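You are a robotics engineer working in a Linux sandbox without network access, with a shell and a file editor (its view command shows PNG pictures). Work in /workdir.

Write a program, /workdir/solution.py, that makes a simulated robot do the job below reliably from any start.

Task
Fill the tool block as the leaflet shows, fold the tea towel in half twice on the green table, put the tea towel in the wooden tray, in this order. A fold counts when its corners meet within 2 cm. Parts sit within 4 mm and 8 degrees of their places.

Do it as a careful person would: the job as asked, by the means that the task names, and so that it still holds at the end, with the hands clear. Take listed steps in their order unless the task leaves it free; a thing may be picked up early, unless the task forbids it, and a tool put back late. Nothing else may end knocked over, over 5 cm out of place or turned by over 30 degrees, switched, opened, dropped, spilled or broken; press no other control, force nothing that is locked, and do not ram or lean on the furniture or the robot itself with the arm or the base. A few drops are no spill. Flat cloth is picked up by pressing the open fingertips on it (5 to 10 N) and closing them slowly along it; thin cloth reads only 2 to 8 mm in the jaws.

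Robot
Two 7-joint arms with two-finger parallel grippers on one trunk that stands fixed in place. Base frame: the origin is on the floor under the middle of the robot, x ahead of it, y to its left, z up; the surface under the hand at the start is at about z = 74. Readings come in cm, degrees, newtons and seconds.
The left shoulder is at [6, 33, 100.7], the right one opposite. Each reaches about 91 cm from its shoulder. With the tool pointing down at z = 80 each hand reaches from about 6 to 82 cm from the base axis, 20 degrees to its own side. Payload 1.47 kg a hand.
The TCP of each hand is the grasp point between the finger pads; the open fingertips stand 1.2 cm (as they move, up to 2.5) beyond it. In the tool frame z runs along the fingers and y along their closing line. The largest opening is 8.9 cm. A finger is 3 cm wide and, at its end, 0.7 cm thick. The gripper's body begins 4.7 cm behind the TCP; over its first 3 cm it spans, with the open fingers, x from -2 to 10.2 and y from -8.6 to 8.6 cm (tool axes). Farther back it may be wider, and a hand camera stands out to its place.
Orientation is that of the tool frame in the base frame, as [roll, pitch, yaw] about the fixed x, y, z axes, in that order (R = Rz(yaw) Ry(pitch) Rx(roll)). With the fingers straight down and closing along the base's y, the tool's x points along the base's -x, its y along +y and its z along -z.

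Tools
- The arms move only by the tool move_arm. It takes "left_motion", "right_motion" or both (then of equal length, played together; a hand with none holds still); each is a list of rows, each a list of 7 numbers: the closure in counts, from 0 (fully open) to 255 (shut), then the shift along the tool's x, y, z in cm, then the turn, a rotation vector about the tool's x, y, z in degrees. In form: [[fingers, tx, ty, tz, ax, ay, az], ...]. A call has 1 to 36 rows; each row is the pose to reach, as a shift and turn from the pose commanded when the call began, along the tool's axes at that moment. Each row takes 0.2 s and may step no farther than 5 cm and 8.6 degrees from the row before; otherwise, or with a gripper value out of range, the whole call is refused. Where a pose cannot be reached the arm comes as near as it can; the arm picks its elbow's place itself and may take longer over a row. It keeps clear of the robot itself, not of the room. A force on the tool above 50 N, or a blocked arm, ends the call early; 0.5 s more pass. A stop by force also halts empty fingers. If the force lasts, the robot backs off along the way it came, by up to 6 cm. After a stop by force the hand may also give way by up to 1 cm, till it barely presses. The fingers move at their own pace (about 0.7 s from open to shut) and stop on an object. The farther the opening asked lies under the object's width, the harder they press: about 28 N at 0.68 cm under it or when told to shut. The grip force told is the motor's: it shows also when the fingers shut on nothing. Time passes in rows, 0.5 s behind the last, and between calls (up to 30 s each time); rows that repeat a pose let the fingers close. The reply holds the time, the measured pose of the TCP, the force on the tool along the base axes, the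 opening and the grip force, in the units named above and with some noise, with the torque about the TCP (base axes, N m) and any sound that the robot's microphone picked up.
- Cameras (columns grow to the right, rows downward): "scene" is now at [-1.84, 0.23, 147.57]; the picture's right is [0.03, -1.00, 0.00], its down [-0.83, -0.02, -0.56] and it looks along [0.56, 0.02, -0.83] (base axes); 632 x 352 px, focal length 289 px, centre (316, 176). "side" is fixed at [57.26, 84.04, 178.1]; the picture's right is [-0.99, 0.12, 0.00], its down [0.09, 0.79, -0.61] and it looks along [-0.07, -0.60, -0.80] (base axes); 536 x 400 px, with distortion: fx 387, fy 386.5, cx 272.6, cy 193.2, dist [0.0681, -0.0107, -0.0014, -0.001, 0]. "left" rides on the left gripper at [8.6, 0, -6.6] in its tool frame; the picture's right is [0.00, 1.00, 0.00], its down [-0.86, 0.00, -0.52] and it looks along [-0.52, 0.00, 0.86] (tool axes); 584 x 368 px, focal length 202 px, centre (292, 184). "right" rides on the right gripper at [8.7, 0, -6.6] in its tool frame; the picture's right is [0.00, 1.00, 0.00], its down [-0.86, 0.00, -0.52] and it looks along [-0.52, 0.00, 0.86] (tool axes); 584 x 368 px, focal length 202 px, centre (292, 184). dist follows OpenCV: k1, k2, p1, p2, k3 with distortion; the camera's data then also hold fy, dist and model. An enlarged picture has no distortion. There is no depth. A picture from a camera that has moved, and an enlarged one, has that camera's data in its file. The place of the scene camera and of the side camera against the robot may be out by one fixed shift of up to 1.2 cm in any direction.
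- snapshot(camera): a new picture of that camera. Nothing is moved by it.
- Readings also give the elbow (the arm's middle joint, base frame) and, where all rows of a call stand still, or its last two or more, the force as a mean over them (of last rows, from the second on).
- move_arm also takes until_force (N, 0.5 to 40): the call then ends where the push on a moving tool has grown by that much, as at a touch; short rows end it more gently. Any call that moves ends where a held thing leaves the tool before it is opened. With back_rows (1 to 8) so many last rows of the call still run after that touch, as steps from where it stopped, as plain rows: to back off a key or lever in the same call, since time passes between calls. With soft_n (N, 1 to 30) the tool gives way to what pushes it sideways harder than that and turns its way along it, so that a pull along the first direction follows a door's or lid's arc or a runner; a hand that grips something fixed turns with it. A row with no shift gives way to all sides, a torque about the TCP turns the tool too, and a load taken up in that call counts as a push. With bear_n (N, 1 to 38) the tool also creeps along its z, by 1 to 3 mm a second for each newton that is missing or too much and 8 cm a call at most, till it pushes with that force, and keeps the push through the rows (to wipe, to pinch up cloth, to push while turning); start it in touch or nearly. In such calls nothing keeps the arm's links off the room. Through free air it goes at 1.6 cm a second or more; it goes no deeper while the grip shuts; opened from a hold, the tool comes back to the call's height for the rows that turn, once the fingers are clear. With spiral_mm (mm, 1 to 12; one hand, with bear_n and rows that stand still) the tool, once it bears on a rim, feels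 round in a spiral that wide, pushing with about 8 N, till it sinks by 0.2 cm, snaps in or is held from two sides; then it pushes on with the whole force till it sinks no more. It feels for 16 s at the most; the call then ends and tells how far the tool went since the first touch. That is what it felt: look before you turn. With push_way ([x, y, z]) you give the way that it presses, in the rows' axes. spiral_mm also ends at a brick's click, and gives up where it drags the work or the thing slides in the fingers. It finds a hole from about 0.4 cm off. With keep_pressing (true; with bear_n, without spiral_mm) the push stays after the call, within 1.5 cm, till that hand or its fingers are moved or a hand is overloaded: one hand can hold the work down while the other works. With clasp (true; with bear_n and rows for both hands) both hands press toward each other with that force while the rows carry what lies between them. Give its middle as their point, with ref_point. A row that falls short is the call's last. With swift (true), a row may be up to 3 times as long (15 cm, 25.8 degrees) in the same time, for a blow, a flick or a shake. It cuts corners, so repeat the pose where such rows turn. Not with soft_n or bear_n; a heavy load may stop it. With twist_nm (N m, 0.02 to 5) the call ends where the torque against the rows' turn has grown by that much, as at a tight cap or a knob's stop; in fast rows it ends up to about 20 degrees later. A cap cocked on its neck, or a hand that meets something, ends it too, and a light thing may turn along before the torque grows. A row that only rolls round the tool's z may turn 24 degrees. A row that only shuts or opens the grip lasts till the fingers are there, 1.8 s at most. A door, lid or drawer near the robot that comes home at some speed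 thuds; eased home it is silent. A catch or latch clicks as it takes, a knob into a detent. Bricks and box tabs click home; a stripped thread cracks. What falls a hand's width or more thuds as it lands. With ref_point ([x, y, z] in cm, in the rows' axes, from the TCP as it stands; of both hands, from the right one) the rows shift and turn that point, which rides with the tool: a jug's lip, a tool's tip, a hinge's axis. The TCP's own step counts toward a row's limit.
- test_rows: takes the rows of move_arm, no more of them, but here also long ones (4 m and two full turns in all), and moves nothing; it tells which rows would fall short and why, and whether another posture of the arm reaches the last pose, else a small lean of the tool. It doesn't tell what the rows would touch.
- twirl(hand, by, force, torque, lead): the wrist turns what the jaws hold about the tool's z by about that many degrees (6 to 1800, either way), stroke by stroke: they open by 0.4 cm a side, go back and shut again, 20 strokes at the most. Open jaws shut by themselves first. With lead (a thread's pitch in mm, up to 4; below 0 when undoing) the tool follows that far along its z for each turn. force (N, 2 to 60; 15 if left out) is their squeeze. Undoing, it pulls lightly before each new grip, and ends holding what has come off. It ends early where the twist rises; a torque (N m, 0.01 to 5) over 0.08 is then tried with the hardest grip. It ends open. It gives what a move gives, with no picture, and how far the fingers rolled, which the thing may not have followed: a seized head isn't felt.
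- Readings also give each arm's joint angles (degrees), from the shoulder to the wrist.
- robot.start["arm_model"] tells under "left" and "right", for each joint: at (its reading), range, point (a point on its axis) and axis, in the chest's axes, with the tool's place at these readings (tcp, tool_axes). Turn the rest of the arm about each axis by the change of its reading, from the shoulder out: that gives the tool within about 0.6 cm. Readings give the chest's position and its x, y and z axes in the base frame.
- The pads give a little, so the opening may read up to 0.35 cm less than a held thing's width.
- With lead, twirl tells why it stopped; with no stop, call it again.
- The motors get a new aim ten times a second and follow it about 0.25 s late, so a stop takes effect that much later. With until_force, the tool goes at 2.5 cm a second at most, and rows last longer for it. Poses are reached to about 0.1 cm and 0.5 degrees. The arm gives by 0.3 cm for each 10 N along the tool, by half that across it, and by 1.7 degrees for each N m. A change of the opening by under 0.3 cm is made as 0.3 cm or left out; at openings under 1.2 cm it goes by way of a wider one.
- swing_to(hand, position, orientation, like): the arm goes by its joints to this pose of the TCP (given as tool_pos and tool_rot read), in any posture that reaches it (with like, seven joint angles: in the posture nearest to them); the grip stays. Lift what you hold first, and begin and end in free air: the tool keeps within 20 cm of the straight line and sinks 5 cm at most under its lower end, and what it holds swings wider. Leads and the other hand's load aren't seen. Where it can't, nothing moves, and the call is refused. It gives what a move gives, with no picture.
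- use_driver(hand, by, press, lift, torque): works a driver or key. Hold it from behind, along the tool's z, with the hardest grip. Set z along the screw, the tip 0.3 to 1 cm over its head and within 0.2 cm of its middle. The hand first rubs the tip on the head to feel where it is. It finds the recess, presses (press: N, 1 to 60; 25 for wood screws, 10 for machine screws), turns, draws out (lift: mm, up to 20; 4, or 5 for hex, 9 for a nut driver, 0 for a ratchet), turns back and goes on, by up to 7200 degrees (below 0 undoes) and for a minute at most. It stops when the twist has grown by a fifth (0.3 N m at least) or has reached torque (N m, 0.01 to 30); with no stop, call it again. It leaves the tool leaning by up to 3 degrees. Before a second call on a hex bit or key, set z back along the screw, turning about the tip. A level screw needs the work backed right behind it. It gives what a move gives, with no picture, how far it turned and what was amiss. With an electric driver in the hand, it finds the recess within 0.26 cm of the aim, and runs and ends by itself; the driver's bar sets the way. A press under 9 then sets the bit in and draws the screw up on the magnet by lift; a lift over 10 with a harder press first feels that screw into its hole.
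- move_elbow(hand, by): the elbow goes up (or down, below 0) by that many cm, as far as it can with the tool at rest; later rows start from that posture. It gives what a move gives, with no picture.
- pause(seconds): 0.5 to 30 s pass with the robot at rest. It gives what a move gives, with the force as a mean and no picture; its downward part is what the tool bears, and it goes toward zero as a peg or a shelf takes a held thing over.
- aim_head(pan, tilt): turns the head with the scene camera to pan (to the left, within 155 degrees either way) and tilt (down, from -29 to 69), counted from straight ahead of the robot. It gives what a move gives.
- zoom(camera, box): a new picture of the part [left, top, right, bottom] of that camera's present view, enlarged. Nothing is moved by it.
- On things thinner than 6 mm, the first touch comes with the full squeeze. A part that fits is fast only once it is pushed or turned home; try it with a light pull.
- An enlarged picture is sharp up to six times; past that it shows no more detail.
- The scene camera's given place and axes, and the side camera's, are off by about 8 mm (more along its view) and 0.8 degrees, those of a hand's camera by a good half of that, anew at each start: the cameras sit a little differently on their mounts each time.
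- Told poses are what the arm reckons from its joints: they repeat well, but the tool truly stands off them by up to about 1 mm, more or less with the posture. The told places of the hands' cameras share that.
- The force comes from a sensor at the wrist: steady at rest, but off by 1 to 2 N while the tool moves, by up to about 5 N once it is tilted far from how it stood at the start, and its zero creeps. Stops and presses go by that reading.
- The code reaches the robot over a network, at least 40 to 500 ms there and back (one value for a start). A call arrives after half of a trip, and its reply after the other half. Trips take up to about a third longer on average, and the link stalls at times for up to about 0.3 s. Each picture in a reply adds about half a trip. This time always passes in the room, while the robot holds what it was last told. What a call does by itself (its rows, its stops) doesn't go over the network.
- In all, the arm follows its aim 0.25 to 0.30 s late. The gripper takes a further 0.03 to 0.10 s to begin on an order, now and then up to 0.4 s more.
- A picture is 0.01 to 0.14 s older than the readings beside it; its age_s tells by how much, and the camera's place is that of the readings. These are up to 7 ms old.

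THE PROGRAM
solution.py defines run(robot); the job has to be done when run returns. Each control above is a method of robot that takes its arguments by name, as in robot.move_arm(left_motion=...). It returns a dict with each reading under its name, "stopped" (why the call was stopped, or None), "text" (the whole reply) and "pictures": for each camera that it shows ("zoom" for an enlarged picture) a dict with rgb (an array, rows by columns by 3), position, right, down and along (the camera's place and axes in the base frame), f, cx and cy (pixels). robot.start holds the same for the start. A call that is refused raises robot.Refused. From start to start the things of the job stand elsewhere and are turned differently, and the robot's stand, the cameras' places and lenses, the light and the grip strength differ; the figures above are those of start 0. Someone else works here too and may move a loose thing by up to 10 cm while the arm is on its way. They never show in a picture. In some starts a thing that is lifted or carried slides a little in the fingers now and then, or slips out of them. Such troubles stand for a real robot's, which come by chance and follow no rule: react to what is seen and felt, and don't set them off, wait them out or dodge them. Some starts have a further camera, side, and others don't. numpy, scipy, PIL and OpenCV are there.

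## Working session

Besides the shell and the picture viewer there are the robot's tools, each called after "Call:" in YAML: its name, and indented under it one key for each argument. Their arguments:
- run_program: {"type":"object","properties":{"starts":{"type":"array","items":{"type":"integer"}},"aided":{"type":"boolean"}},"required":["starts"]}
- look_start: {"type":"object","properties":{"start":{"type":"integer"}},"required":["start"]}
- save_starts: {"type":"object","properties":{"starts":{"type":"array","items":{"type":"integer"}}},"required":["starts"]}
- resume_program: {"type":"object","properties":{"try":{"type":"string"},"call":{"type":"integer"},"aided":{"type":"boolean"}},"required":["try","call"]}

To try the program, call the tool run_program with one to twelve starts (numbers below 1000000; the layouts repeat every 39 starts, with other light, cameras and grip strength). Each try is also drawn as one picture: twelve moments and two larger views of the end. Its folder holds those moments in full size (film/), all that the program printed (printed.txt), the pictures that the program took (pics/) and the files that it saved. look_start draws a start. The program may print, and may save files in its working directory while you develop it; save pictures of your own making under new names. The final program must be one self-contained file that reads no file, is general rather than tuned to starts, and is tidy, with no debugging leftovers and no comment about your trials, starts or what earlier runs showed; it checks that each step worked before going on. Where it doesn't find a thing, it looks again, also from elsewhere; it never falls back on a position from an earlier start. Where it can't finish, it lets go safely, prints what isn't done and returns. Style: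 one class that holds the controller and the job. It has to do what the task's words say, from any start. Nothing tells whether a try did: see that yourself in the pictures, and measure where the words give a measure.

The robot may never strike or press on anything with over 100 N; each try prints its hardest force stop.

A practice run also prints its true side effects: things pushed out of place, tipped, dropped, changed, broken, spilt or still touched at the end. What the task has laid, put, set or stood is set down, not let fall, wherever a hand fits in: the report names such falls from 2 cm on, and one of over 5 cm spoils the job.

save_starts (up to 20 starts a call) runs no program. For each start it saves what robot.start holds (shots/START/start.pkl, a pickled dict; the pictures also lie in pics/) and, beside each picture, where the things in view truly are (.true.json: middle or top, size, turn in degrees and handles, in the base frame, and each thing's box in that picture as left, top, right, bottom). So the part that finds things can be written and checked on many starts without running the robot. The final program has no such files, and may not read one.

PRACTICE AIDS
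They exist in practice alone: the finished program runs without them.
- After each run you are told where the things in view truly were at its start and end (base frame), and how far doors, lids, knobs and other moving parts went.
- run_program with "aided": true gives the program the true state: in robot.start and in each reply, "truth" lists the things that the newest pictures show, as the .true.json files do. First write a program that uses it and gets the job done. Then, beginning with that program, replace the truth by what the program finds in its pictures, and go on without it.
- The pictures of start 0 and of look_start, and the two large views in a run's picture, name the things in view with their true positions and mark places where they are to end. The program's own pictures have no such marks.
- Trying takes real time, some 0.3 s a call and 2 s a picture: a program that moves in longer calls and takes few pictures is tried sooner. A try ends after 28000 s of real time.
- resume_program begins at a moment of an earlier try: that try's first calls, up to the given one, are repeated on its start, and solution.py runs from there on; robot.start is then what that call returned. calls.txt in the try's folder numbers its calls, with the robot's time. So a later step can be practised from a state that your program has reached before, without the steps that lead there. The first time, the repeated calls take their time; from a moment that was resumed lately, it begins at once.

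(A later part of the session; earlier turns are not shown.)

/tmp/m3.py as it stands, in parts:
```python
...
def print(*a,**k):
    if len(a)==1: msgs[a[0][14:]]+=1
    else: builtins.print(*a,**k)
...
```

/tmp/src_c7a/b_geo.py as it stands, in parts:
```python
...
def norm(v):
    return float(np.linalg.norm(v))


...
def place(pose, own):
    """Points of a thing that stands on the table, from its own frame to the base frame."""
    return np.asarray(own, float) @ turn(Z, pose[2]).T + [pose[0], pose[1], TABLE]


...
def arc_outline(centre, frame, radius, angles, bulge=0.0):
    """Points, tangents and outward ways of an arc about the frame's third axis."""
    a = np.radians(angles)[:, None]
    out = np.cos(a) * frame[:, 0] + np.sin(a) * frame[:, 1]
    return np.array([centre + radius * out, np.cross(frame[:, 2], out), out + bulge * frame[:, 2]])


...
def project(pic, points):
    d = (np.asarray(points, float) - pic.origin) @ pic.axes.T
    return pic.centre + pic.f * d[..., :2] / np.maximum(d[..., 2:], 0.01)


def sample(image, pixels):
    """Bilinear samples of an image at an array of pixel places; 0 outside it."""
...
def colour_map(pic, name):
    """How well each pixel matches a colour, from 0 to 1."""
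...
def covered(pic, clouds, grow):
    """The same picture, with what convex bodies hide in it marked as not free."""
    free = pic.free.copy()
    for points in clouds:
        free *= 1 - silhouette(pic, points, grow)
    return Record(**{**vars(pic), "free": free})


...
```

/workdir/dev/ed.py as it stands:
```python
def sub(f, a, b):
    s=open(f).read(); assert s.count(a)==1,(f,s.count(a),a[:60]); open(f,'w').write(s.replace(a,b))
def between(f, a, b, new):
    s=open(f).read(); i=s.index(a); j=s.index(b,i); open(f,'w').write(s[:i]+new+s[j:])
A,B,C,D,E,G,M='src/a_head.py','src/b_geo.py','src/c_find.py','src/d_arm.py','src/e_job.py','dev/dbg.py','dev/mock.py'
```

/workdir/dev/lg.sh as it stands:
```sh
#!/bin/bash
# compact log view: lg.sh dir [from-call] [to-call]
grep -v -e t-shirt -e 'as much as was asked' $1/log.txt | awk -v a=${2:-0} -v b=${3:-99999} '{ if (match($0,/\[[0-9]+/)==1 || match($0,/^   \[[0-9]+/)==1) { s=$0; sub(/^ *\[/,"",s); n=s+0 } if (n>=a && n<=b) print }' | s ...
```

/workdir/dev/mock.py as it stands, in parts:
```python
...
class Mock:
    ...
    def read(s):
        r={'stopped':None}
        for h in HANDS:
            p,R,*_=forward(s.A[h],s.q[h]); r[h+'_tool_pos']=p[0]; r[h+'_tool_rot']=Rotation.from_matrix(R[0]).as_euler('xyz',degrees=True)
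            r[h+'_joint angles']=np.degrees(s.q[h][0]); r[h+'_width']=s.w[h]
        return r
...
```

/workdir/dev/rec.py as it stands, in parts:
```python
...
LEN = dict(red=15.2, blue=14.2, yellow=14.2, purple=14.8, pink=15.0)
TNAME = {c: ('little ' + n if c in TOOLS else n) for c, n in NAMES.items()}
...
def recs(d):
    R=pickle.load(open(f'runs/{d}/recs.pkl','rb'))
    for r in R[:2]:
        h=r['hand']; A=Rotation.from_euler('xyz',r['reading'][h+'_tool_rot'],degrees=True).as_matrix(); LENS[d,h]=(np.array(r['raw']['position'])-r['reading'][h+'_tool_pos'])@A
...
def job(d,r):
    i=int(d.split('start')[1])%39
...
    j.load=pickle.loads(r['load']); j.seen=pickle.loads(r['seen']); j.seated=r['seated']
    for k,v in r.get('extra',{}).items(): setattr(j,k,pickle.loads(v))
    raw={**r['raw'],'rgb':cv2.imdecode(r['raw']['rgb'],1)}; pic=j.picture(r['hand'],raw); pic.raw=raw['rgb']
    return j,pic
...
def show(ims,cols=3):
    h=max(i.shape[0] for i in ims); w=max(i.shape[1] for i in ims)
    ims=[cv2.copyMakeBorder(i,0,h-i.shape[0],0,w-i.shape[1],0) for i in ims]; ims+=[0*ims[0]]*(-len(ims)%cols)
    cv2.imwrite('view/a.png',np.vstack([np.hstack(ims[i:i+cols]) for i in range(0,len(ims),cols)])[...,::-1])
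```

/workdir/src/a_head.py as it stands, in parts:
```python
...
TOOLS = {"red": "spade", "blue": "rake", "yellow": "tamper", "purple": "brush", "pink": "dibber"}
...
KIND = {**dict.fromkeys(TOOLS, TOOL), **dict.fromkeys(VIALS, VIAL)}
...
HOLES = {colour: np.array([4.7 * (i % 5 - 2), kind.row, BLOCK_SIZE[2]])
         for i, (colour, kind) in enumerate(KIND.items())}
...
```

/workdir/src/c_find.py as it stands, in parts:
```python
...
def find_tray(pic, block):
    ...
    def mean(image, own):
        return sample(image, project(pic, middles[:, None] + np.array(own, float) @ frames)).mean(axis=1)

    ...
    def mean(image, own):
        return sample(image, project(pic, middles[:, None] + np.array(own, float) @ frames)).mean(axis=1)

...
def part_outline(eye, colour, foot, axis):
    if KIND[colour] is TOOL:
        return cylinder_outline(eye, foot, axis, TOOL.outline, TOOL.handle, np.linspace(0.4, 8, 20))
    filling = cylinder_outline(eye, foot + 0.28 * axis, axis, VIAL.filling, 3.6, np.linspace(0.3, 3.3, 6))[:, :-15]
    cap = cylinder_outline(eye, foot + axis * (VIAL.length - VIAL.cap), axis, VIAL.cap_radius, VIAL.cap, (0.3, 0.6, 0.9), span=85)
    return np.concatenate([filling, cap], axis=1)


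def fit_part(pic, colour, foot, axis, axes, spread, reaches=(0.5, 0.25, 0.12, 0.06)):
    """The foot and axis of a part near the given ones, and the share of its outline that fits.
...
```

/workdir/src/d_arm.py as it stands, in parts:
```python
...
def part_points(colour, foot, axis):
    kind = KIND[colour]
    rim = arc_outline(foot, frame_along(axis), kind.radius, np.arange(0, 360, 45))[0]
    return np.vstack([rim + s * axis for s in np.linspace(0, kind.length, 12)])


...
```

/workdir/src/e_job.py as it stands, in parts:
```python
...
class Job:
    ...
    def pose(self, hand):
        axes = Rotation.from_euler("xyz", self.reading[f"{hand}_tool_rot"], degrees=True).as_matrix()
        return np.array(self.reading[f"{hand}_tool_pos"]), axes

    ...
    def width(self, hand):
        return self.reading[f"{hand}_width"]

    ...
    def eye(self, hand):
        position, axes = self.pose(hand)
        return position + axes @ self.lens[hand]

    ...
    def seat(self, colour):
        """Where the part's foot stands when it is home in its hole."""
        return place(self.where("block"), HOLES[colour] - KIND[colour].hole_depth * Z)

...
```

```bash
cd /workdir; for d in runs/034_*; do echo "== $d"; dev/lg.sh $d | grep -v -e ' hover ' -e ' load ' -e 'let go' | cut -c1-200; done
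```

```text
== runs/034_start10003
[15] mounts [.14 .39 -.21 -.02 .01 .2] [.22 -.09 .16 -. -. -.16] missing set()
[15] pick pink left yaw 82 lean -42 open 3.4
[28] block True [.13 -.02 .09 -.06]
[30] block True [.27 -.09 .19 .05]
[32] block True [.22 -.08 .24 .05]
[36] seated err [.11 -.03 .] yaw 77.0 tilt 0 dyaw 0
[36] pick yellow left yaw 87 lean -47 open 2.8
[38] swing left [-1. 2. -1. . 2. -1. -2.]
[50] block True [.12 -.08 -.08 -.08]
[52] block True [.28 -.08 .15 .03]
[54] block True [.27 -.09 .16 .01]
[58] seated err [.19 -.01 -.] yaw 77.0 tilt 0 dyaw 0
[58] pick red left yaw 89 lean -47 open 2.8
[72] block True [.28 -.13 .13 .02]
[74] block True [.29 -.1 .19 .01]
[78] seated err [.32 -.08 -.] yaw 78.0 tilt 0 dyaw 1
[78] pick purple left yaw 87 lean -47 open 3.4
[91] block False [.29 -.1 .19 .01]
[93] block True [.22 -.09 -.22 .03]
[95] block True [.17 -.12 -.23 .05]
[98] PUSH [-.02 . -.03]
 [99] stopped: stopped in row 3 (left hand): it sank and bears again, or is held from two sides; the commanded pose is now the measured one
[99] SPIRAL time_s: 208.0 left_tool_pos: [52.26, 43.57, 82.46] left_tool_rot: [-178.7, 41.1, 167.0] left_ft_force: [2.2, 1.3, .0] left_mean force: [.91, 1.09, 5.88] left_ft_torque: [-.17, .0, -.16] le
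[101] seated err [.17 -.04 .] yaw 76.0 tilt 0 dyaw -1
[101] pick blue left yaw 83 lean -47 open 3.4
[114] block False [.17 -.12 -.23 .05]
[116] block True [.23 -.09 -.19 .02]
[118] block True [.19 -.07 -.13 .02]
[122] seated err [.14 -.05 -.] yaw 77.0 tilt 0 dyaw 0
[122] pick grey left yaw -27 lean 0 open 4.9
[134] block False [.19 -.07 -.13 .02]
[136] block True [.15 -.1 -.21 -.1]
[141] PUSH [.03 .01 -1.42]
[143] seated err [-.03 . .] yaw -77.0 tilt 0 
[143] pick brown left yaw -32 lean 0 open 4.9
[154] block True [.17 -.09 -.13 -.13]
[156] block True [.17 -.06 -.1 -.07]
[158] block True [.14 -.06 -.15 -.08]
[162] seated err [.08 -. .] yaw -46.0 tilt 0 
[162] pick black left yaw -40 lean 0 open 4.9
[164] swing left [-2. . 3. -. -1. . 1.]
[175] block True [.18 -.08 -.19 -.16]
[177] block True [.15 -.05 -.17 -.09]
[179] block True [.12 -.08 -.16 -.11]
[183] seated err [.02 .02 .] yaw 88.0 tilt 0 
[183] pick orange left yaw -45 lean 15 open 4.9
[185] swing left [-. -. . -. -. -. .]
[197] block True [-.1 -.12 -.21 -.15]
[205] seated err [-.06 -.01 .] yaw -133.0 tilt 0 
[205] pick white left yaw 37 lean 15 open 4.9
[217] block False [-.09 -.03 -.16 -.09]
[221] block False [-.1 -.04 -.11 -.06]
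!! Trying again: the block isn't in sight.
[222] look left [53. 37. 21. 5.] {'block'}
[225] block True [.26 -.02 .01 -.07]
[230] pick white left yaw -0 lean 0 open 4.9
[232] swing left [2. 2. . . -2. -2. 1.]
[243] block True [.23 -.02 -.23 -.13]
[245] block True [.15 -.06 -.1 -.14]
[247] block True [.14 -.07 -.12 -.13]
[251] seated err [.01 -.09 .] yaw -94.0 tilt 0 
[251] look left [52. 38. 27. -13.] set()
[254] END real 743 cpu 43
== runs/034_start10005
[15] mounts [-.24 .67 .26 .04 .01 -.25] [-.38 -.05 .53 .01 .04 -.06] missing set()
[15] pick pink left yaw 93 lean -47 open 2.8
[18] swing left [. -. -. . -. -. .]
[31] block True [-.06 -.13 360.64 -.]
[39] seated err [.1 -.01 .] yaw 95.0 tilt 0 dyaw 0
[39] pick yellow left yaw 88 lean -47 open 3.4
[41] swing left [-1. 2. -1. . 2. -1. -2.]
[54] block True [-.11 -.18 360.64 -.04]
[56] block True [-.13 -.08 360.23 -.05]
[62] seated err [-.05 -.02 -.] yaw 95.0 tilt 0 dyaw 0
[62] pick red left yaw 93 lean -47 open 2.8
[74] block True [-.11 -.18 360.64 -.06]
[82] seated err [.04 -.08 -.] yaw 95.0 tilt 0 dyaw 0
[82] pick purple left yaw 89 lean -47 open 3.4
[95] block True [-.03 -.14 360.48 -.22]
[97] block True [-.15 -.04 360.21 -.03]
[103] seated err [-.02 -.06 .] yaw 95.0 tilt 0 dyaw 0
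[103] pick blue left yaw 91 lean -47 open 3.4
[116] block True [-.12 -.12 360.47 -.06]
[118] block True [-.13 -.04 360.3 -.03]
[124] seated err [-.07 -.13 -.] yaw 96.0 tilt 0 dyaw 1
[124] pick grey left yaw -22 lean 15 open 4.9
[135] block True [-.27 -.05 360.23 -.03]
[137] block True [-.12 -.06 360.24 -.08]
[143] seated err [-.2 -.08 .] yaw -116.0 tilt 0 
[143] pick orange left yaw -67 lean 0 open 4.9
[145] swing left [. -1. -1. . 1. . -1.]
[163] PUSH [.02 . .]
 [164] stopped: stopped in row 3 (left hand): it sank and bears again, or is held from two sides; the commanded pose is now the measured one
[164] SPIRAL time_s: 318.9 left_tool_pos: [56.32, 32.0, 82.29] left_tool_rot: [179.8, 1.4, -174.6] left_ft_force: [.0, .3, .6] left_mean force: [-1.7, -.53, 3.98] left_ft_torque: [-.06, .04, .0] left_
[166] seated err [-.11 .02 .] yaw -16.0 tilt 0 
[166] pick brown left yaw -31 lean 0 open 4.9
[185] seated err [-.11 -.04 .] yaw -17.0 tilt 0 
[185] pick black left yaw -27 lean 15 open 4.9
[204] seated err [-.09 .07 .] yaw 114.0 tilt 0 
[204] pick white left yaw -37 lean 15 open 4.9
[215] block True [-.15 .01 360.32 -.01]
[217] block False [-.15 .01 360.32 -.01]
!! Trying again: the block isn't in sight.
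[218] look left [55. 28. 21. -6.] {'block'}
[220] block True [-.15 .02 360.27 -.09]
[221] block True [-.15 .02 360.2 -.08]
[225] block False [-.07 .02 360.22 -.05]
!! Trying again: the block isn't in sight.
[226] look left [56. 28. 21. -6.] {'block'}
[228] block True [-.15 . 360.33 -.09]
[229] block True [-.17 . 360.16 -.06]
[233] block False [-.08 -.01 360.26 -.05]
!! Trying again: the block isn't in sight.
[234] look left [56. 28. 21. -6.] {'block'}
[236] block True [-.18 -. 360.21 -.06]
[237] block True [-.17 . 360.22 -.06]
[241] block False [-.1 .03 360.23 -.05]
!! Trying again: the block isn't in sight.
[242] look left [56. 28. 21. -6.] {'block'}
[244] block True [-.17 .02 360.22 -.06]
[245] block True [-.17 .02 360.19 -.06]
[249] block False [-.06 -.02 360.2 -.06]
!! Trying again: the block isn't in sight.
[250] look left [56. 28. 21. -6.] {'block'}
[252] block True [-.15 -. 360.24 -.12]
[253] block True [-.16 .01 360.1 -.04]
[257] block False [-.08 -. 360.2 -.05]
!! Trying again: the block isn't in sight.
[258] look left [56. 28. 21. -6.] {'block'}
[260] block True [-.15 .01 360.25 -.08]
[261] block True [-.15 .01 360.22 -.06]
[265] block False [-.09 .02 360.25 -.07]
!! Trying again: the block isn't in sight.
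[266] look left [56. 28. 21. -6.] {'block'}
[268] block True [-.19 .02 360.11 -.01]
[269] block True [-.19 .02 360.1 -.]
[273] block False [-.08 -.01 360.22 -.05]
!! Trying again: the block isn't in sight.
[274] look left [56. 28. 21. -6.] {'block'}
[276] block True [-.16 -.01 360.26 -.07]
[277] block True [-.15 -.01 360.25 -.02]
[279] block False [-.15 -.01 360.25 -.02]
!! Trying again: the block isn't in sight.
[280] look left [55. 28. 21. -6.] {'block'}
[282] block True [-.19 .03 360.14 -.06]
[283] block True [-.16 .02 360.21 -.11]
[287] block False [-.08 .03 360.24 -.07]
!! Trying again: the block isn't in sight.
[288] look left [56. 28. 21. -6.] {'block'}
[290] block True [-.17 -.03 360.26 -.08]
[291] block True [-.18 -.03 360.33 -.09]
[295] block False [-.06 .01 360.25 -.06]
!! Trying again: the block isn't in sight.
[296] look left [56. 28. 21. -6.] {'block'}
[298] block True [-.17 .02 360.27 -.12]
[299] block True [-.17 .02 360.23 -.09]
[303] block False [-.09 -.01 360.24 -.08]
!! Trying again: the block isn't in sight.
[304] look left [56. 28. 21. -6.] {'block'}
[306] block True [-.16 .01 360.18 -.04]
[307] block True [-.17 .04 360.1 -.01]
[309] block False [-.17 .04 360.1 -.01]
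!! Trying again: the block isn't in sight.
[310] look left [55. 28. 21. -6.] {'block'}
[312] block True [-.16 .01 360.21 -.09]
[313] block True [-.17 .01 360.26 -.07]
[314] SLID white hand [.1 -.02 .37] base [-. -.02 -.39] tilt 0 exp 0 w 2.96 h 14
[315] block False [-.17 .01 360.26 -.07]
!! Trying again: the block isn't in sight.
[316] look left [55. 28. 21. -6.] {'block'}
[318] block True [-.19 -.02 360.31 -.11]
[319] block True [-.2 -.03 360.4 -.12]
[323] block False [-.08 .02 360.26 -.05]
!! Trying again: the block isn't in sight.
[324] look left [56. 28. 21. -6.] {'block'}
[326] block True [-.18 -.02 360.31 -.14]
[327] block True [-.19 -.02 360.32 -.11]
[328] SLID white hand [-.02 -.04 .25] base [.08 -.03 -.23] tilt 2 exp 0 w 2.96 h 14
[331] block False [-.09 .01 360.24 -.06]
!! Trying again: the block isn't in sight.
[332] look left [56. 28. 21. -6.] {'block'}
[334] block True [-.16 .01 360.15 -.08]
[335] block True [-.16 .01 360.2 -.05]
[339] block False [-.09 -. 360.19 -.08]
!! Trying again: the block isn't in sight.
[340] look left [56. 28. 21. -6.] {'block'}
[342] block True [-.18 -.02 360.23 -.09]
[343] block True [-.18 -.02 360.16 -.05]
[344] SLID white hand [.09 .07 .22] base [-.04 .07 -.24] tilt 2 exp 0 w 2.96 h 15
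[347] block False [-.07 -. 360.25 -.08]
!! Trying again: the block isn't in sight.
[348] look left [56. 28. 21. -6.] {'block'}
[350] block True [-.15 .01 360.18 -.06]
[351] block True [-.15 .02 360.18 -.04]
[355] block False [-.09 . 360.24 -.04]
!! Trying again: the block isn't in sight.
[356] look left [56. 28. 21. -6.] {'block'}
[358] block True [-.14 .01 360.25 -.08]
[359] block True [-.15 .03 360.19 -.04]
[363] block False [-.09 -.03 360.2 -.05]
!! Trying again: the block isn't in sight.
[364] look left [56. 28. 21. -6.] {'block'}
[366] block True [-.16 -.01 360.27 -.11]
[367] block True [-.16 -.01 360.21 -.07]
[371] block False [-.1 .01 360.22 -.08]
!! Trying again: the block isn't in sight.
[372] look left [56. 28. 21. -6.] {'block'}
[374] block True [-.19 -. 360.27 -.13]
[375] block True [-.18 -. 360.27 -.12]
[379] block False [-.09 .02 360.28 -.09]
!! Trying again: the block isn't in sight.
[380] look left [56. 28. 21. -6.] {'block'}
[382] block True [-.18 .02 360.2 -.09]
[383] block True [-.17 .02 360.21 -.06]
[387] block False [-.1 -. 360.24 -.06]
!! Trying again: the block isn't in sight.
[388] look left [56. 28. 21. -6.] {'block'}
[390] block True [-.18 -. 360.21 -.1]
[391] block True [-.2 .02 360.19 -.03]
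[395] block False [-.1 . 360.23 -.09]
!! Trying again: the block isn't in sight.
[396] look left [56. 28. 21. -6.] {'block'}
[398] block True [-.2 -.01 360.27 -.05]
[399] block True [-.2 -. 360.13 -.03]
[403] block False [-.09 -. 360.22 -.05]
!! Trying again: the block isn't in sight.
Traceback (most recent call last):
 File "solution.py", line 2007, in run
 MAIN(job)
 ~~~~^^^^^
 File "solution.py", line 2016, in MAIN
 job.look_round(); job.fill_block()
 ~~~~~~~~~~~~~~^^
 File "solution.py", line 1727, in fill_block
 raise RuntimeError("the tool block isn't filled")
RuntimeError: the tool block isn't filled

[404] END real 1164 cpu 71
== runs/034_start10007
[15] mounts [.17 -.33 -.02 -.01 . .57] [-.16 -.27 1.24 -.02 .01 -.38] missing set()
[15] pick pink left yaw 102 lean -47 open 3.4
[18] swing left [-1. 2. -. . 2. -1. -2.]
[34] block True [.19 -.09 359.63 .02]
[36] block True [.13 -.07 359.62 .04]
[39] PUSH [.05 .04 -2.34]
!! Trying again: the dibber didn't go into its hole.
[42] block True [.17 -.1 359.69 .04]
[44] block True [.18 -.08 359.69 .05]
[46] block True [.12 -.06 359.7 .03]
[50] seated err [.09 -.07 .] yaw 85.0 tilt 0 dyaw 0
[50] pick yellow left yaw 94 lean -47 open 3.4
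[63] block True [-.11 .08 359.5 -.03]
[65] block True [.12 -.06 359.73 .05]
[70] PUSH [.03 .08 -2.75]
[72] seated err [.23 -.12 -.] yaw 85.0 tilt 0 dyaw 0
[72] pick red left yaw 94 lean -47 open 3.4
[87] block True [.14 -.04 359.73 .04]
[92] PUSH [-.01 . -2.9]
[94] seated err [.09 -.12 -.] yaw 85.0 tilt 0 dyaw 0
[94] pick purple left yaw 89 lean -47 open 3.4
[107] block True [-.1 .1 359.46 .08]
[109] block True [.15 -.06 359.76 .02]
[115] seated err [.19 -.07 .] yaw 85.0 tilt 0 dyaw 0
[115] pick blue left yaw 90 lean -47 open 3.4
[128] block True [.09 .1 359.57 -.01]
[130] block True [.15 -.02 359.73 .02]
[136] seated err [.17 .01 -.] yaw 85.0 tilt 0 dyaw 0
[136] pick grey left yaw -23 lean 0 open 4.9
[149] block True [.13 -.03 359.62 -.04]
[154] PUSH [.03 . -1.35]
[156] seated err [.03 -.1 .] yaw 98.0 tilt 0 
[156] pick orange left yaw -27 lean 0 open 4.9
[175] seated err [.08 -.08 .] yaw 38.0 tilt 0 
[175] pick brown left yaw 15 lean 30 open 4.9
[194] seated err [-.02 -.06 .] yaw -3.0 tilt 0 
[194] pick white left yaw -36 lean 0 open 4.9
[196] swing left [. -1. -1. -. . . -.]
[210] SLID white hand [-.09 .03 .26] base [.09 .02 -.26] tilt 0 exp 0 w 2.96 h 11
[215] seated err [.02 -.04 .] yaw 56.0 tilt 0 
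[215] pick black left yaw -41 lean 30 open 4.9
[234] seated err [.02 -.07 .] yaw 177.0 tilt 0 
[234] look left [52. 32. 27. -5.] set()
[237] END real 625 cpu 34
== runs/034_start10009
[19] mounts [.12 -.21 -.43 -.02 .02 .33] [-.04 -.18 .69 .01 .06 .22] missing set()
[19] pick pink left yaw 93 lean -47 open 2.3
[21] swing left [-. 1. -1. -. 1. -. -1.]
[34] block True [.14 .24 -.17 -.1]
[36] block True [.2 .21 .2 .02]
[38] block True [.21 .23 .2 .02]
[40] SLID pink hand [-.13 -.25 -.12] base [.06 -.25 .17] tilt 0 exp 0 w 1.5 h 11
[41] PUSH [-.03 .03 -2.57]
[43] seated err [.13 .11 .] yaw 100.0 tilt 0 dyaw 0
[43] pick yellow left yaw 90 lean -47 open 2.8
[55] block True [.09 .22 -.28 -.18]
[57] block True [.15 .2 .16 .04]
[59] block True [.13 .2 .22 .03]
[63] seated err [.12 .23 -.] yaw 100.0 tilt 0 dyaw 0
[63] pick red left yaw 89 lean -42 open 3.4
[76] block True [.11 .28 -.18 -.16]
[78] block True [.08 .18 .21 .04]
[80] block True [.08 .18 .27 .06]
[83] PUSH [-.07 .07 -1.82]
[83] SLID red hand [.1 -.23 -.1] base [-.1 -.25 -.01] tilt 0 exp 0 w 1.5 h 10
!! Trying again: the spade didn't go into its hole.
[86] block True [.11 .17 .22 .06]
[88] block True [.1 .16 .21 .07]
[90] block True [.09 .16 .25 .08]
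[94] seated err [.26 .14 -.] yaw 100.0 tilt 0 dyaw 0
[94] pick purple left yaw 88 lean -47 open 2.8
[106] block True [.02 .28 -.01 -.13]
[108] block True [.17 .18 .21 .04]
[110] block True [.19 .23 .2 .04]
[112] SLID purple hand [-.1 -.27 -.1] base [.06 -.26 .14] tilt 0 exp 0 w 1.5 h 8
[114] seated err [.15 .29 .] yaw 100.0 tilt 0 dyaw 0
[114] pick blue left yaw 87 lean -47 open 3.4
[127] block False [.19 .23 .2 .04]
[129] block True [.13 .18 .2 .05]
[131] block True [.12 .19 .22 .09]
[135] seated err [.15 .19 -.] yaw 101.0 tilt 0 dyaw 1
[135] pick brown left yaw 33 lean 0 open 4.9
[146] block True [.11 .14 .03 .12]
[148] block True [.25 .11 .12 .07]
[150] block True [.22 .15 .08 .1]
[154] seated err [.1 .11 .] yaw -102.0 tilt 0 
[154] pick white left yaw -12 lean 0 open 4.9
[165] block True [.18 .12 .1 .14]
[166] SLID white hand [-.01 -.03 .26] base [.01 -.03 -.26] tilt 0 exp 0 w 2.96 h 14
[167] block True [.2 .13 .15 .07]
[169] block True [.18 .13 .12 .02]
[173] seated err [.07 .07 .] yaw -161.0 tilt 0 
[173] pick orange left aside yaw -25 lean 15 open 4.9
[187] pick orange left yaw -5 lean 0 open 4.9
[198] block True [.05 .11 .08 .18]
[200] block True [.11 .11 .05 .06]
[203] PUSH [.05 -.01 -.01]
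[204] SPIRAL time_s: 403.2 left_tool_pos: [66.26, 40.96, 84.56] left_tool_rot: [-178.9, 1.1, -170.6] left_ft_force: [4.8, -3.0, 7.4] left_mean force: [-.58, 1.05, 7.04] left_ft_torque: [-.33, -.18, .0
!! Trying again: the sand vial didn't go into its hole.
[207] block True [.11 .15 .26 .09]
[209] block True [.09 .16 .26 .08]
[212] PUSH [.05 .02 -.04]
 [213] stopped: stopped in row 3 (left hand): it sank and bears again, or is held from two sides; the commanded pose is now the measured one
[213] SPIRAL time_s: 418.9 left_tool_pos: [66.45, 41.5, 84.52] left_tool_rot: [-179.8, .4, -170.4] left_ft_force: [-.4, .2, .7] left_mean force: [-1.95, -.02, 3.96] left_ft_torque: [-.14, .04, -.02] l
!! Trying again: the sand vial didn't go into its hole.
[219] pick orange left yaw 7 lean 0 open 4.9
[222] pick orange left yaw 7 lean 0 open 4.9
[232] block False [.09 .16 .26 .08]
[234] block True [.1 .15 .31 .1]
[236] block True [.11 .15 .29 .06]
[240] seated err [. .09 .] yaw 18.0 tilt 0 
[240] pick black left aside yaw -31 lean 15 open 4.9
[254] pick black left yaw -55 lean 0 open 4.9
[266] block True [.14 .19 .44 .06]
[268] block True [.13 .14 .27 .02]
[270] block True [.13 .16 .28 .05]
[274] seated err [.06 .15 .] yaw 72.0 tilt 0 
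[274] pick grey left aside yaw -33 lean 30 open 4.9
[276] swing left [-. . . -. . -. -.]
[290] pick grey left yaw -57 lean 0 open 4.9
[292] swing left [. 1. 1. . -1. -1. 1.]
[304] block True [.13 .16 .28 .05]
[306] block True [.22 -.02 .23 .05]
[308] block True [.2 -.03 .31 .06]
[311] PUSH [.05 -.01 -1.37]
[313] seated err [.15 -.03 .] yaw -126.0 tilt 0 
[313] look left [60. 46. 27. 9.] set()
[316] END real 911 cpu 53
```

```bash
cd /workdir; cat dev/rec.py dev/evali.py; dev/lg.sh runs/034_start10009 0 95 | cut -c1-160; dev/lg.sh runs/034_start10009 186 222 | cut -c1-200
```

```text
import sys,pickle
sys.path.insert(0,'/workdir/dev'); from build import source
exec(source())
np.set_printoptions(precision=2,suppress=True,linewidth=200)
LEN = dict(red=15.2, blue=14.2, yellow=14.2, purple=14.8, pink=15.0)
TNAME = {c: ('little ' + n if c in TOOLS else n) for c, n in NAMES.items()}
LENS={}
def recs(d):
    R=pickle.load(open(f'runs/{d}/recs.pkl','rb'))
    for r in R[:2]:
        h=r['hand']; A=Rotation.from_euler('xyz',r['reading'][h+'_tool_rot'],degrees=True).as_matrix(); LENS[d,h]=(np.array(r['raw']['position'])-r['reading'][h+'_tool_pos'])@A
    return {(r['n'] if i>1 else -i):r for i,r in enumerate(R)}
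def job(d,r):
    i=int(d.split('start')[1])%39
    j=Job(Record(start=pickle.load(open(f'shots/{i}/start.pkl','rb')))); j.reading=r['reading']; j.lens={h:LENS[d,h] for h in HANDS}; j.mount[r['hand']]=r['mount']
    j.load=pickle.loads(r['load']); j.seen=pickle.loads(r['seen']); j.seated=r['seated']
    for k,v in r.get('extra',{}).items(): setattr(j,k,pickle.loads(v))
    raw={**r['raw'],'rgb':cv2.imdecode(r['raw']['rgb'],1)}; pic=j.picture(r['hand'],raw); pic.raw=raw['rgb']
    return j,pic
def true_part(r,c):
    t=r['truth'][TNAME[c]]
    if t['tilt']>45:
        u=turn(Z,t['yaw']-90)@X; return t['centre']-u*LEN.get(c,6)/2+Z*.05*(c in TOOLS),u
    return t['centre']-Z*LEN.get(c,6)/2,Z
def crop(pic,centre,half,k,marks=()):
    u,v=np.round(centre).astype(int); M=np.array([[k,0,k*(half-u)],[0,k,k*(half-v)]],float)
    im=cv2.warpAffine(pic.raw,M,(2*half*k,2*half*k),flags=cv2.INTER_CUBIC)
    for pts,col in marks:
        for p in project(pic,pts): cv2.circle(im,tuple(np.round((M@[*p,1])*16).astype(int)),16,col,-1,cv2.LINE_AA,4)
    return im
def show(ims,cols=3):
    h=max(i.shape[0] for i in ims); w=max(i.shape[1] for i in ims)
    ims=[cv2.copyMakeBorder(i,0,h-i.shape[0],0,w-i.shape[1],0) for i in ims]; ims+=[0*ims[0]]*(-len(ims)%cols)
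    cv2.imwrite('view/a.png',np.vstack([np.hstack(ims[i:i+cols]) for i in range(0,len(ims),cols)])[...,::-1])
exec(open('dev/rec.py').read())
import glob,os
for d in sorted(map(os.path.basename,sum([glob.glob('runs/'+a) for a in sys.argv[1:]],[]))):
    R=recs(d); last=None; rows={'tool':[],'vial':[]}; done=False
    for n,r in R.items():
        L=pickle.loads(r['load'])[r['hand']]
        if not L or r['hand']!='left': last=None; continue
        if last is None: last=L; k=0
        if 'tool block' not in r['truth']: continue
        p=np.array(r['reading']['left_tool_pos']); T=r['truth']['tool block']; T=np.r_[T['centre'][:2],T['yaw']]
        seat=place(T,HOLES[L.colour])
        if norm((p-seat)[:2])>6: continue
        k+=1
        if k>2: continue
        j,pic=job(d,r); p,A=j.pose('left'); t=r['truth'][TNAME[L.colour]]; ln=LEN.get(L.colour,6)
        f0,a0=p+A@last.foot,A@last.axis
        H=turn(Z,heading(A@Y)-90)
        b=fit_block(j.without_parts(pic,'left'),j.where('block'))
        if b is None: continue
        be=(place(b,HOLES[L.colour])-seat)@H; le=(f0+a0*ln/2-t['centre'])@H
        f,a,sh=fit_part(pic,L.colour,f0,a0,A,(0.5,0.1,0.5,0.01)); fe=(f+a*ln/2-t['centre'])@H
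        rows['tool' if L.colour in TOOLS else 'vial'].append(np.r_[k,be[:2],(be-le)[:2],(be-fe)[:2],sh,b[3]])
    for kind,v in rows.items():
        v=np.array(v)
        if len(v)>1: print(d[4:],kind,len(v),'block',v[:,1:3].mean(0),'b-prior hi',v[v[:,0]==1,3:5].mean(0),'lo',v[v[:,0]==2,3:5].mean(0),'sd',v[:,3:5].std(0),'b-fit hi',np.median(v[v[:,0]==1,5:7],0),'z',v[:,8].mean().round(2))
[19] mounts [.12 -.21 -.43 -.02 .02 .33] [-.04 -.18 .69 .01 .06 .22] missing set()
[19] pick pink left yaw 93 lean -47 open 2.3
[21] swing left [-. 1. -1. -. 1. -. -1.]
[24] hover err [.04 .21 .05] yaw -178.0 tilt 90
[32] load [-.01 -.02 .01] err [.07 .21 -.02] yaw -178.0 tilt 90
[34] block True [.14 .24 -.17 -.1]
[36] load [-.03 -.01 .03] err [.1 .09 .09] yaw 100.0 tilt 0
[36] block True [.2 .21 .2 .02]
[38] block True [.21 .23 .2 .02]
[40] SLID pink hand [-.13 -.25 -.12] base [.06 -.25 .17] tilt 0 exp 0 w 1.5 h 11
[41] PUSH [-.03 .03 -2.57]
[41] let go at [.01 .02 .47]
[43] seated err [.13 .11 .] yaw 100.0 tilt 0 dyaw 0
[43] pick yellow left yaw 90 lean -47 open 2.8
[45] hover err [-.01 .28 .05] yaw -180.0 tilt 90
[53] load [-.01 .01 .04] err [-.03 .24 -.06] yaw -180.0 tilt 90
[55] block True [.09 .22 -.28 -.18]
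[57] load [-.02 . .04] err [.09 .11 .11] yaw 100.0 tilt 0
[57] block True [.15 .2 .16 .04]
[59] block True [.13 .2 .22 .03]
[61] let go at [-.01 -.03 .13]
[63] seated err [.12 .23 -.] yaw 100.0 tilt 0 dyaw 0
[63] pick red left yaw 89 lean -42 open 3.4
[66] hover err [-.05 .25 .05] yaw 179.0 tilt 90
[74] load [-.03 -.02 .03] err [.04 .22 -.01] yaw 179.0 tilt 90
[76] block True [.11 .28 -.18 -.16]
[78] load [. .01 .08] err [.17 .1 .18] yaw 100.0 tilt 1
[78] block True [.08 .18 .21 .04]
[80] block True [.08 .18 .27 .06]
[83] PUSH [-.07 .07 -1.82]
[83] SLID red hand [.1 -.23 -.1] base [-.1 -.25 -.01] tilt 0 exp 0 w 1.5 h 10
!! Trying again: the spade didn't go into its hole.
[86] block True [.11 .17 .22 .06]
[88] load [.02 .01 .02] err [.16 .15 .11] yaw 100.0 tilt 1
[88] block True [.1 .16 .21 .07]
[90] block True [.09 .16 .25 .08]
[92] let go at [.01 .08 .16]
[94] seated err [.26 .14 -.] yaw 100.0 tilt 0 dyaw 0
[94] pick purple left yaw 88 lean -47 open 2.8
[187] pick orange left yaw -5 lean 0 open 4.9
[190] hover err [.07 .1 .] yaw 4.0 tilt 0
[196] load [. . .] err [.05 .21 2.3] yaw 4.0 tilt 2
[198] block True [.05 .11 .08 .18]
[200] load [. . .] err [.05 .17 2.3] yaw 19.0 tilt 1
[200] block True [.11 .11 .05 .06]
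[203] PUSH [.05 -.01 -.01]
[204] SPIRAL time_s: 403.2 left_tool_pos: [66.26, 40.96, 84.56] left_tool_rot: [-178.9, 1.1, -170.6] left_ft_force: [4.8, -3.0, 7.4] left_mean force: [-.58, 1.05, 7.04] left_ft_torque: [-.33, -.18, .0
!! Trying again: the sand vial didn't go into its hole.
[207] block True [.11 .15 .26 .09]
[209] load [. . .] err [-.04 .08 2.33] yaw 19.0 tilt 2
[209] block True [.09 .16 .26 .08]
[212] PUSH [.05 .02 -.04]
 [213] stopped: stopped in row 3 (left hand): it sank and bears again, or is held from two sides; the commanded pose is now the measured one
[213] SPIRAL time_s: 418.9 left_tool_pos: [66.45, 41.5, 84.52] left_tool_rot: [-179.8, .4, -170.4] left_ft_force: [-.4, .2, .7] left_mean force: [-1.95, -.02, 3.96] left_ft_torque: [-.14, .04, -.02] l
!! Trying again: the sand vial didn't go into its hole.
[216] load [. . .] err [.06 .12 2.17] yaw 17.0 tilt 0
[217] let go at [-13.35 -2.42 -.19]
[219] pick orange left yaw 7 lean 0 open 4.9
[222] hover err [.12 .1 .] yaw 17.0 tilt 0
[222] pick orange left yaw 7 lean 0 open 4.9
```

```bash
cd /workdir; export OMP_NUM_THREADS=1; cat > /tmp/v.py <<'EOF'
exec(open('dev/rec.py').read())
ims=[]
for d,ns in (('034_start10009',(196,200,148)),('034_start10005',(215,217,225))):
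    R=recs(d)
    for n in ns:
        r=R[n]; j,pic=job(d,r); L=j.load['left']; p,A=j.pose('left')
        o=part_outline(pic.origin,L.colour,p+A@L.foot,A@L.axis)[0]
        im=pic.raw.copy()
        for q in project(pic,o): cv2.circle(im,tuple(np.round(q).astype(int)),1,(255,0,0),-1)
        ims.append(im); print(n,j.width('left'))
show(ims,2)
EOF
python /tmp/v.py
```

```text
Traceback (most recent call last):
  File "/tmp/v.py", line 6, in <module>
    r=R[n]; j,pic=job(d,r); L=j.load['left']; p,A=j.pose('left')
                  ~~~^^^^^
  File "<string>", line 15, in job
  File "<string>", line 1047, in __init__
AttributeError: 'types.SimpleNamespace' object has no attribute 'Refused'
```

View /workdir/view/a.png

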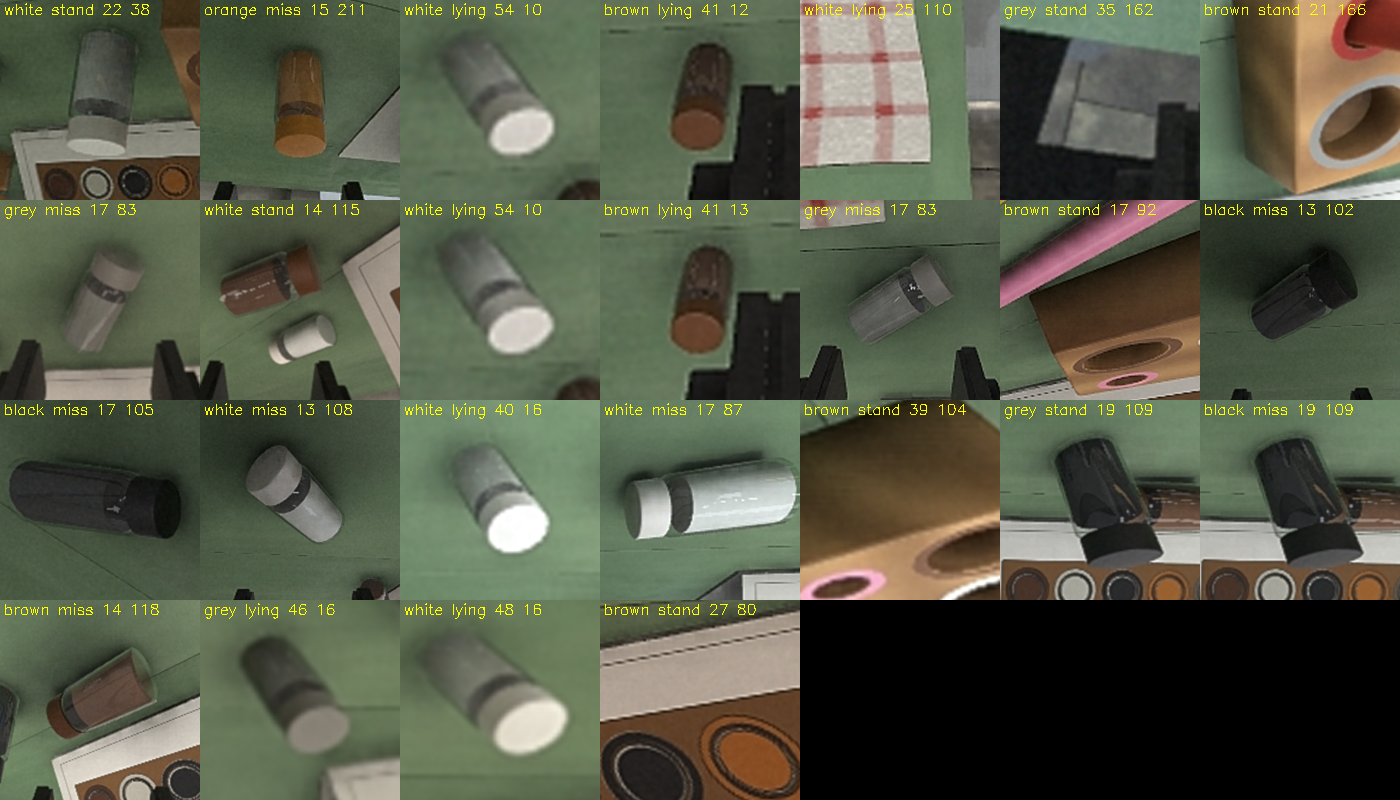

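```bash
cd /workdir; export OMP_NUM_THREADS=1; sed -i "s|j=Job(Record(start=|j=Job(Record(Refused=KeyError,start=|" dev/rec.py; python /tmp/v.py
```

```text
196 2.69
200 2.69
148 2.99
215 3.0
217 3.0
225 3.0
```

View /workdir/view/a.png

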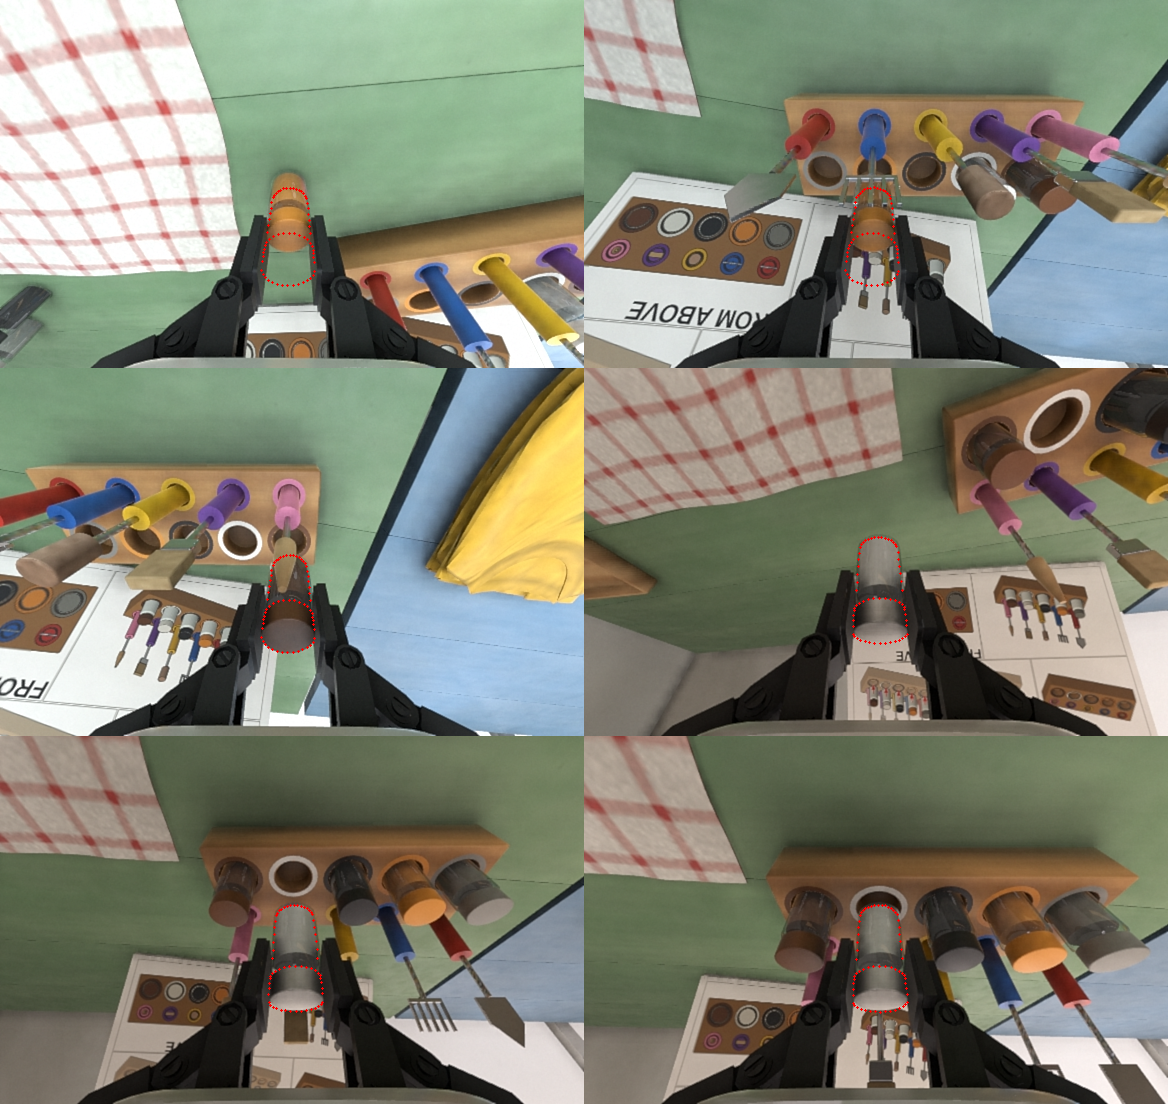

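```bash
cd /workdir; export OMP_NUM_THREADS=1 OPENBLAS_NUM_THREADS=1; python - <<'EOF'
exec(open('dev/ed.py').read())
between(C,'    band = [sample(colour_map(pic, c)','def find_tray(','''    bands = []
    for colour in (*TOOLS, "white"):
        pixels = project(pic, place(x, arc_outline(HOLES[colour], np.eye(3), KIND[colour].ring - 0.2, angles)[0]))
        pixels = pixels[sample(pic.free, pixels) > 0.99]
        if len(pixels) > 7:
            bands.append(sample(colour_map(pic, colour), pixels).mean() > 0.2)
    good = (rings >= 12).sum() >= 3 and found.sum() > 0.3 * shown.sum() and sum(bands) >= min(2, len(bands) / 2)
    return x if good else None


''')
EOF
cat > dev/evals.py <<'EOF'
# in-hand fits: error against the truth, with the prior displaced as if the part had slid
exec(open('dev/rec.py').read())
import glob,os
out=[]
for d in sorted(map(os.path.basename,sum([glob.glob('runs/'+a) for a in sys.argv[2:]],[]))):
    R=recs(d); cnt=Counter()
    for n,r in R.items():
        h=r['hand']; L=pickle.loads(r['load'])[h]
        if not L or TNAME[L.colour] not in r['truth']: continue
        cnt[L.colour]+=1
        if cnt[L.colour]>3: continue
        j,pic=job(d,r); p,A=j.pose(h); t=r['truth'][TNAME[L.colour]]; ln=LEN.get(L.colour,6)
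        axis=A@L.axis; foot=p+A@L.foot; true=t['centre']-axis*ln/2
        clouds=[part_points(c,j.seat(c),Z) for c in j.seated]
        pic=covered(pic,[c[(c-pic.origin)@pic.axes[2]<(foot-pic.origin)@pic.axes[2]] for c in clouds],.4)
        base=foot+axis*((true-foot)@axis) if abs((true-foot)@axis)>.5 else foot
        row=[]
        for s in (-2.4,-1.6,-1.2,-.8,-.4,0,.4,.8,1.2,1.6,2.4):
            a=fit_part(pic,L.colour,base+s*axis,axis,A,(.15,.05,.15,.01),(.15,.08)); b=fit_part(pic,L.colour,base+s*axis,axis,A,(.3,.1,.5,.01))
            row.append([*((a[0]-true)@A),a[2],*((b[0]-true)@A),b[2]])
        out.append((d,n,L.colour,cnt[L.colour],(base-true)@A,L.axis,np.array(row)))
pickle.dump(out,open(sys.argv[1],'wb'))
EOF
(python dev/evals.py /tmp/s1.pkl '032_*' & python dev/evals.py /tmp/s2.pkl '034_*'; wait)
cat > /tmp/an.py <<'EOF'
import pickle,numpy as np
np.set_printoptions(precision=2,suppress=True,linewidth=200)
O=pickle.load(open('/tmp/s1.pkl','rb'))+pickle.load(open('/tmp/s2.pkl','rb'))
for name,sel in (('tools',lambda c:c in('red','blue','yellow','purple','pink')),('vials',lambda c:c not in('red','blue','yellow','purple','pink'))):
  for first in (1,0):
    o=[x for x in O if sel(x[2]) and (x[3]==1)==first]; R=np.array([x[6] for x in o]); print(name,'after lift' if first else 'later',len(o))
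    print(' tight share med',np.median(R[:,:,3],0),'\n  p10',np.percentile(R[:,:,3],10,0),'\n  p90',np.percentile(R[:,:,3],90,0))
    print(' wide share med',np.median(R[:,:,7],0)); e=np.linalg.norm(R[:,:,4:7],axis=2); print('  wide ok rate',(e<.35).mean(0))
    best=R[:,:,7].argmax(1); eb=e[np.arange(len(o)),best]; sb=R[np.arange(len(o)),best,7]; print('  best-of-all err>0.5:',(eb>.5).sum(),'their share',np.sort(sb[eb>.5])[::-1][:12],'margin over tight0',np.sort((sb-R[:,5,3])[eb>.5])[::-1][:12])
EOF
python /tmp/an.py
```

```text
tools after lift 50
 tight share med [0.33 0.33 0.33 0.34 0.34 0.64 0.5  0.31 0.28 0.24 0.19] 
  p10 [0.31 0.31 0.3  0.31 0.31 0.63 0.47 0.29 0.26 0.23 0.16] 
  p90 [0.36 0.34 0.34 0.36 0.45 0.66 0.5  0.34 0.3  0.27 0.2 ]
 wide share med [0.34 0.33 0.33 0.34 0.64 0.64 0.64 0.5  0.31 0.28 0.21]
  wide ok rate [0.   0.   0.   0.02 1.   1.   1.   0.64 0.   0.   0.  ]
  best-of-all err>0.5: 0 their share [] margin over tight0 []
tools later 100
 tight share med [0.33 0.33 0.33 0.33 0.32 0.59 0.49 0.31 0.3  0.26 0.2 ] 
  p10 [0.3  0.3  0.3  0.29 0.3  0.49 0.38 0.29 0.24 0.21 0.17] 
  p90 [0.39 0.36 0.49 0.49 0.43 0.64 0.51 0.34 0.31 0.29 0.23]
 wide share med [0.36 0.34 0.34 0.34 0.58 0.59 0.59 0.5  0.33 0.29 0.21]
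  wide ok rate [0.   0.   0.   0.01 0.91 0.92 0.91 0.59 0.06 0.   0.  ]
  best-of-all err>0.5: 14 their share [0.57 0.54 0.54 0.53 0.51 0.5  0.5  0.5  0.5  0.5  0.49 0.49] margin over tight0 [0.19 0.07 0.04 0.04 0.04 0.01 0.01 0.01 0.01 0.01 0.01 0.01]
vials after lift 45
 tight share med [0.25 0.22 0.25 0.27 0.51 0.62 0.35 0.24 0.22 0.19 0.13] 
  p10 [0.18 0.17 0.18 0.17 0.18 0.46 0.21 0.17 0.16 0.11 0.07] 
  p90 [0.33 0.3  0.32 0.35 0.67 0.68 0.47 0.33 0.3  0.27 0.22]
 wide share med [0.3  0.29 0.35 0.54 0.63 0.63 0.62 0.3  0.27 0.25 0.16]
  wide ok rate [0.   0.   0.07 0.51 0.96 0.93 0.91 0.33 0.04 0.   0.  ]
  best-of-all err>0.5: 3 their share [0.63 0.44 0.4 ] margin over tight0 [ 0.05  0.02 -0.06]
vials later 85
 tight share med [0.3  0.29 0.29 0.32 0.41 0.46 0.33 0.22 0.24 0.17 0.16] 
  p10 [0.12 0.11 0.1  0.09 0.17 0.19 0.11 0.13 0.13 0.11 0.09] 
  p90 [0.43 0.41 0.42 0.42 0.62 0.63 0.45 0.33 0.32 0.28 0.29]
 wide share med [0.33 0.35 0.35 0.4  0.46 0.46 0.46 0.32 0.25 0.24 0.21]
  wide ok rate [0.   0.   0.01 0.27 0.75 0.78 0.73 0.21 0.02 0.01 0.  ]
  best-of-all err>0.5: 34 their share [0.63 0.62 0.57 0.56 0.56 0.52 0.51 0.49 0.49 0.49 0.48 0.46] margin over tight0 [0.32 0.17 0.16 0.16 0.16 0.13 0.11 0.1  0.1  0.08 0.08 0.06]
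```

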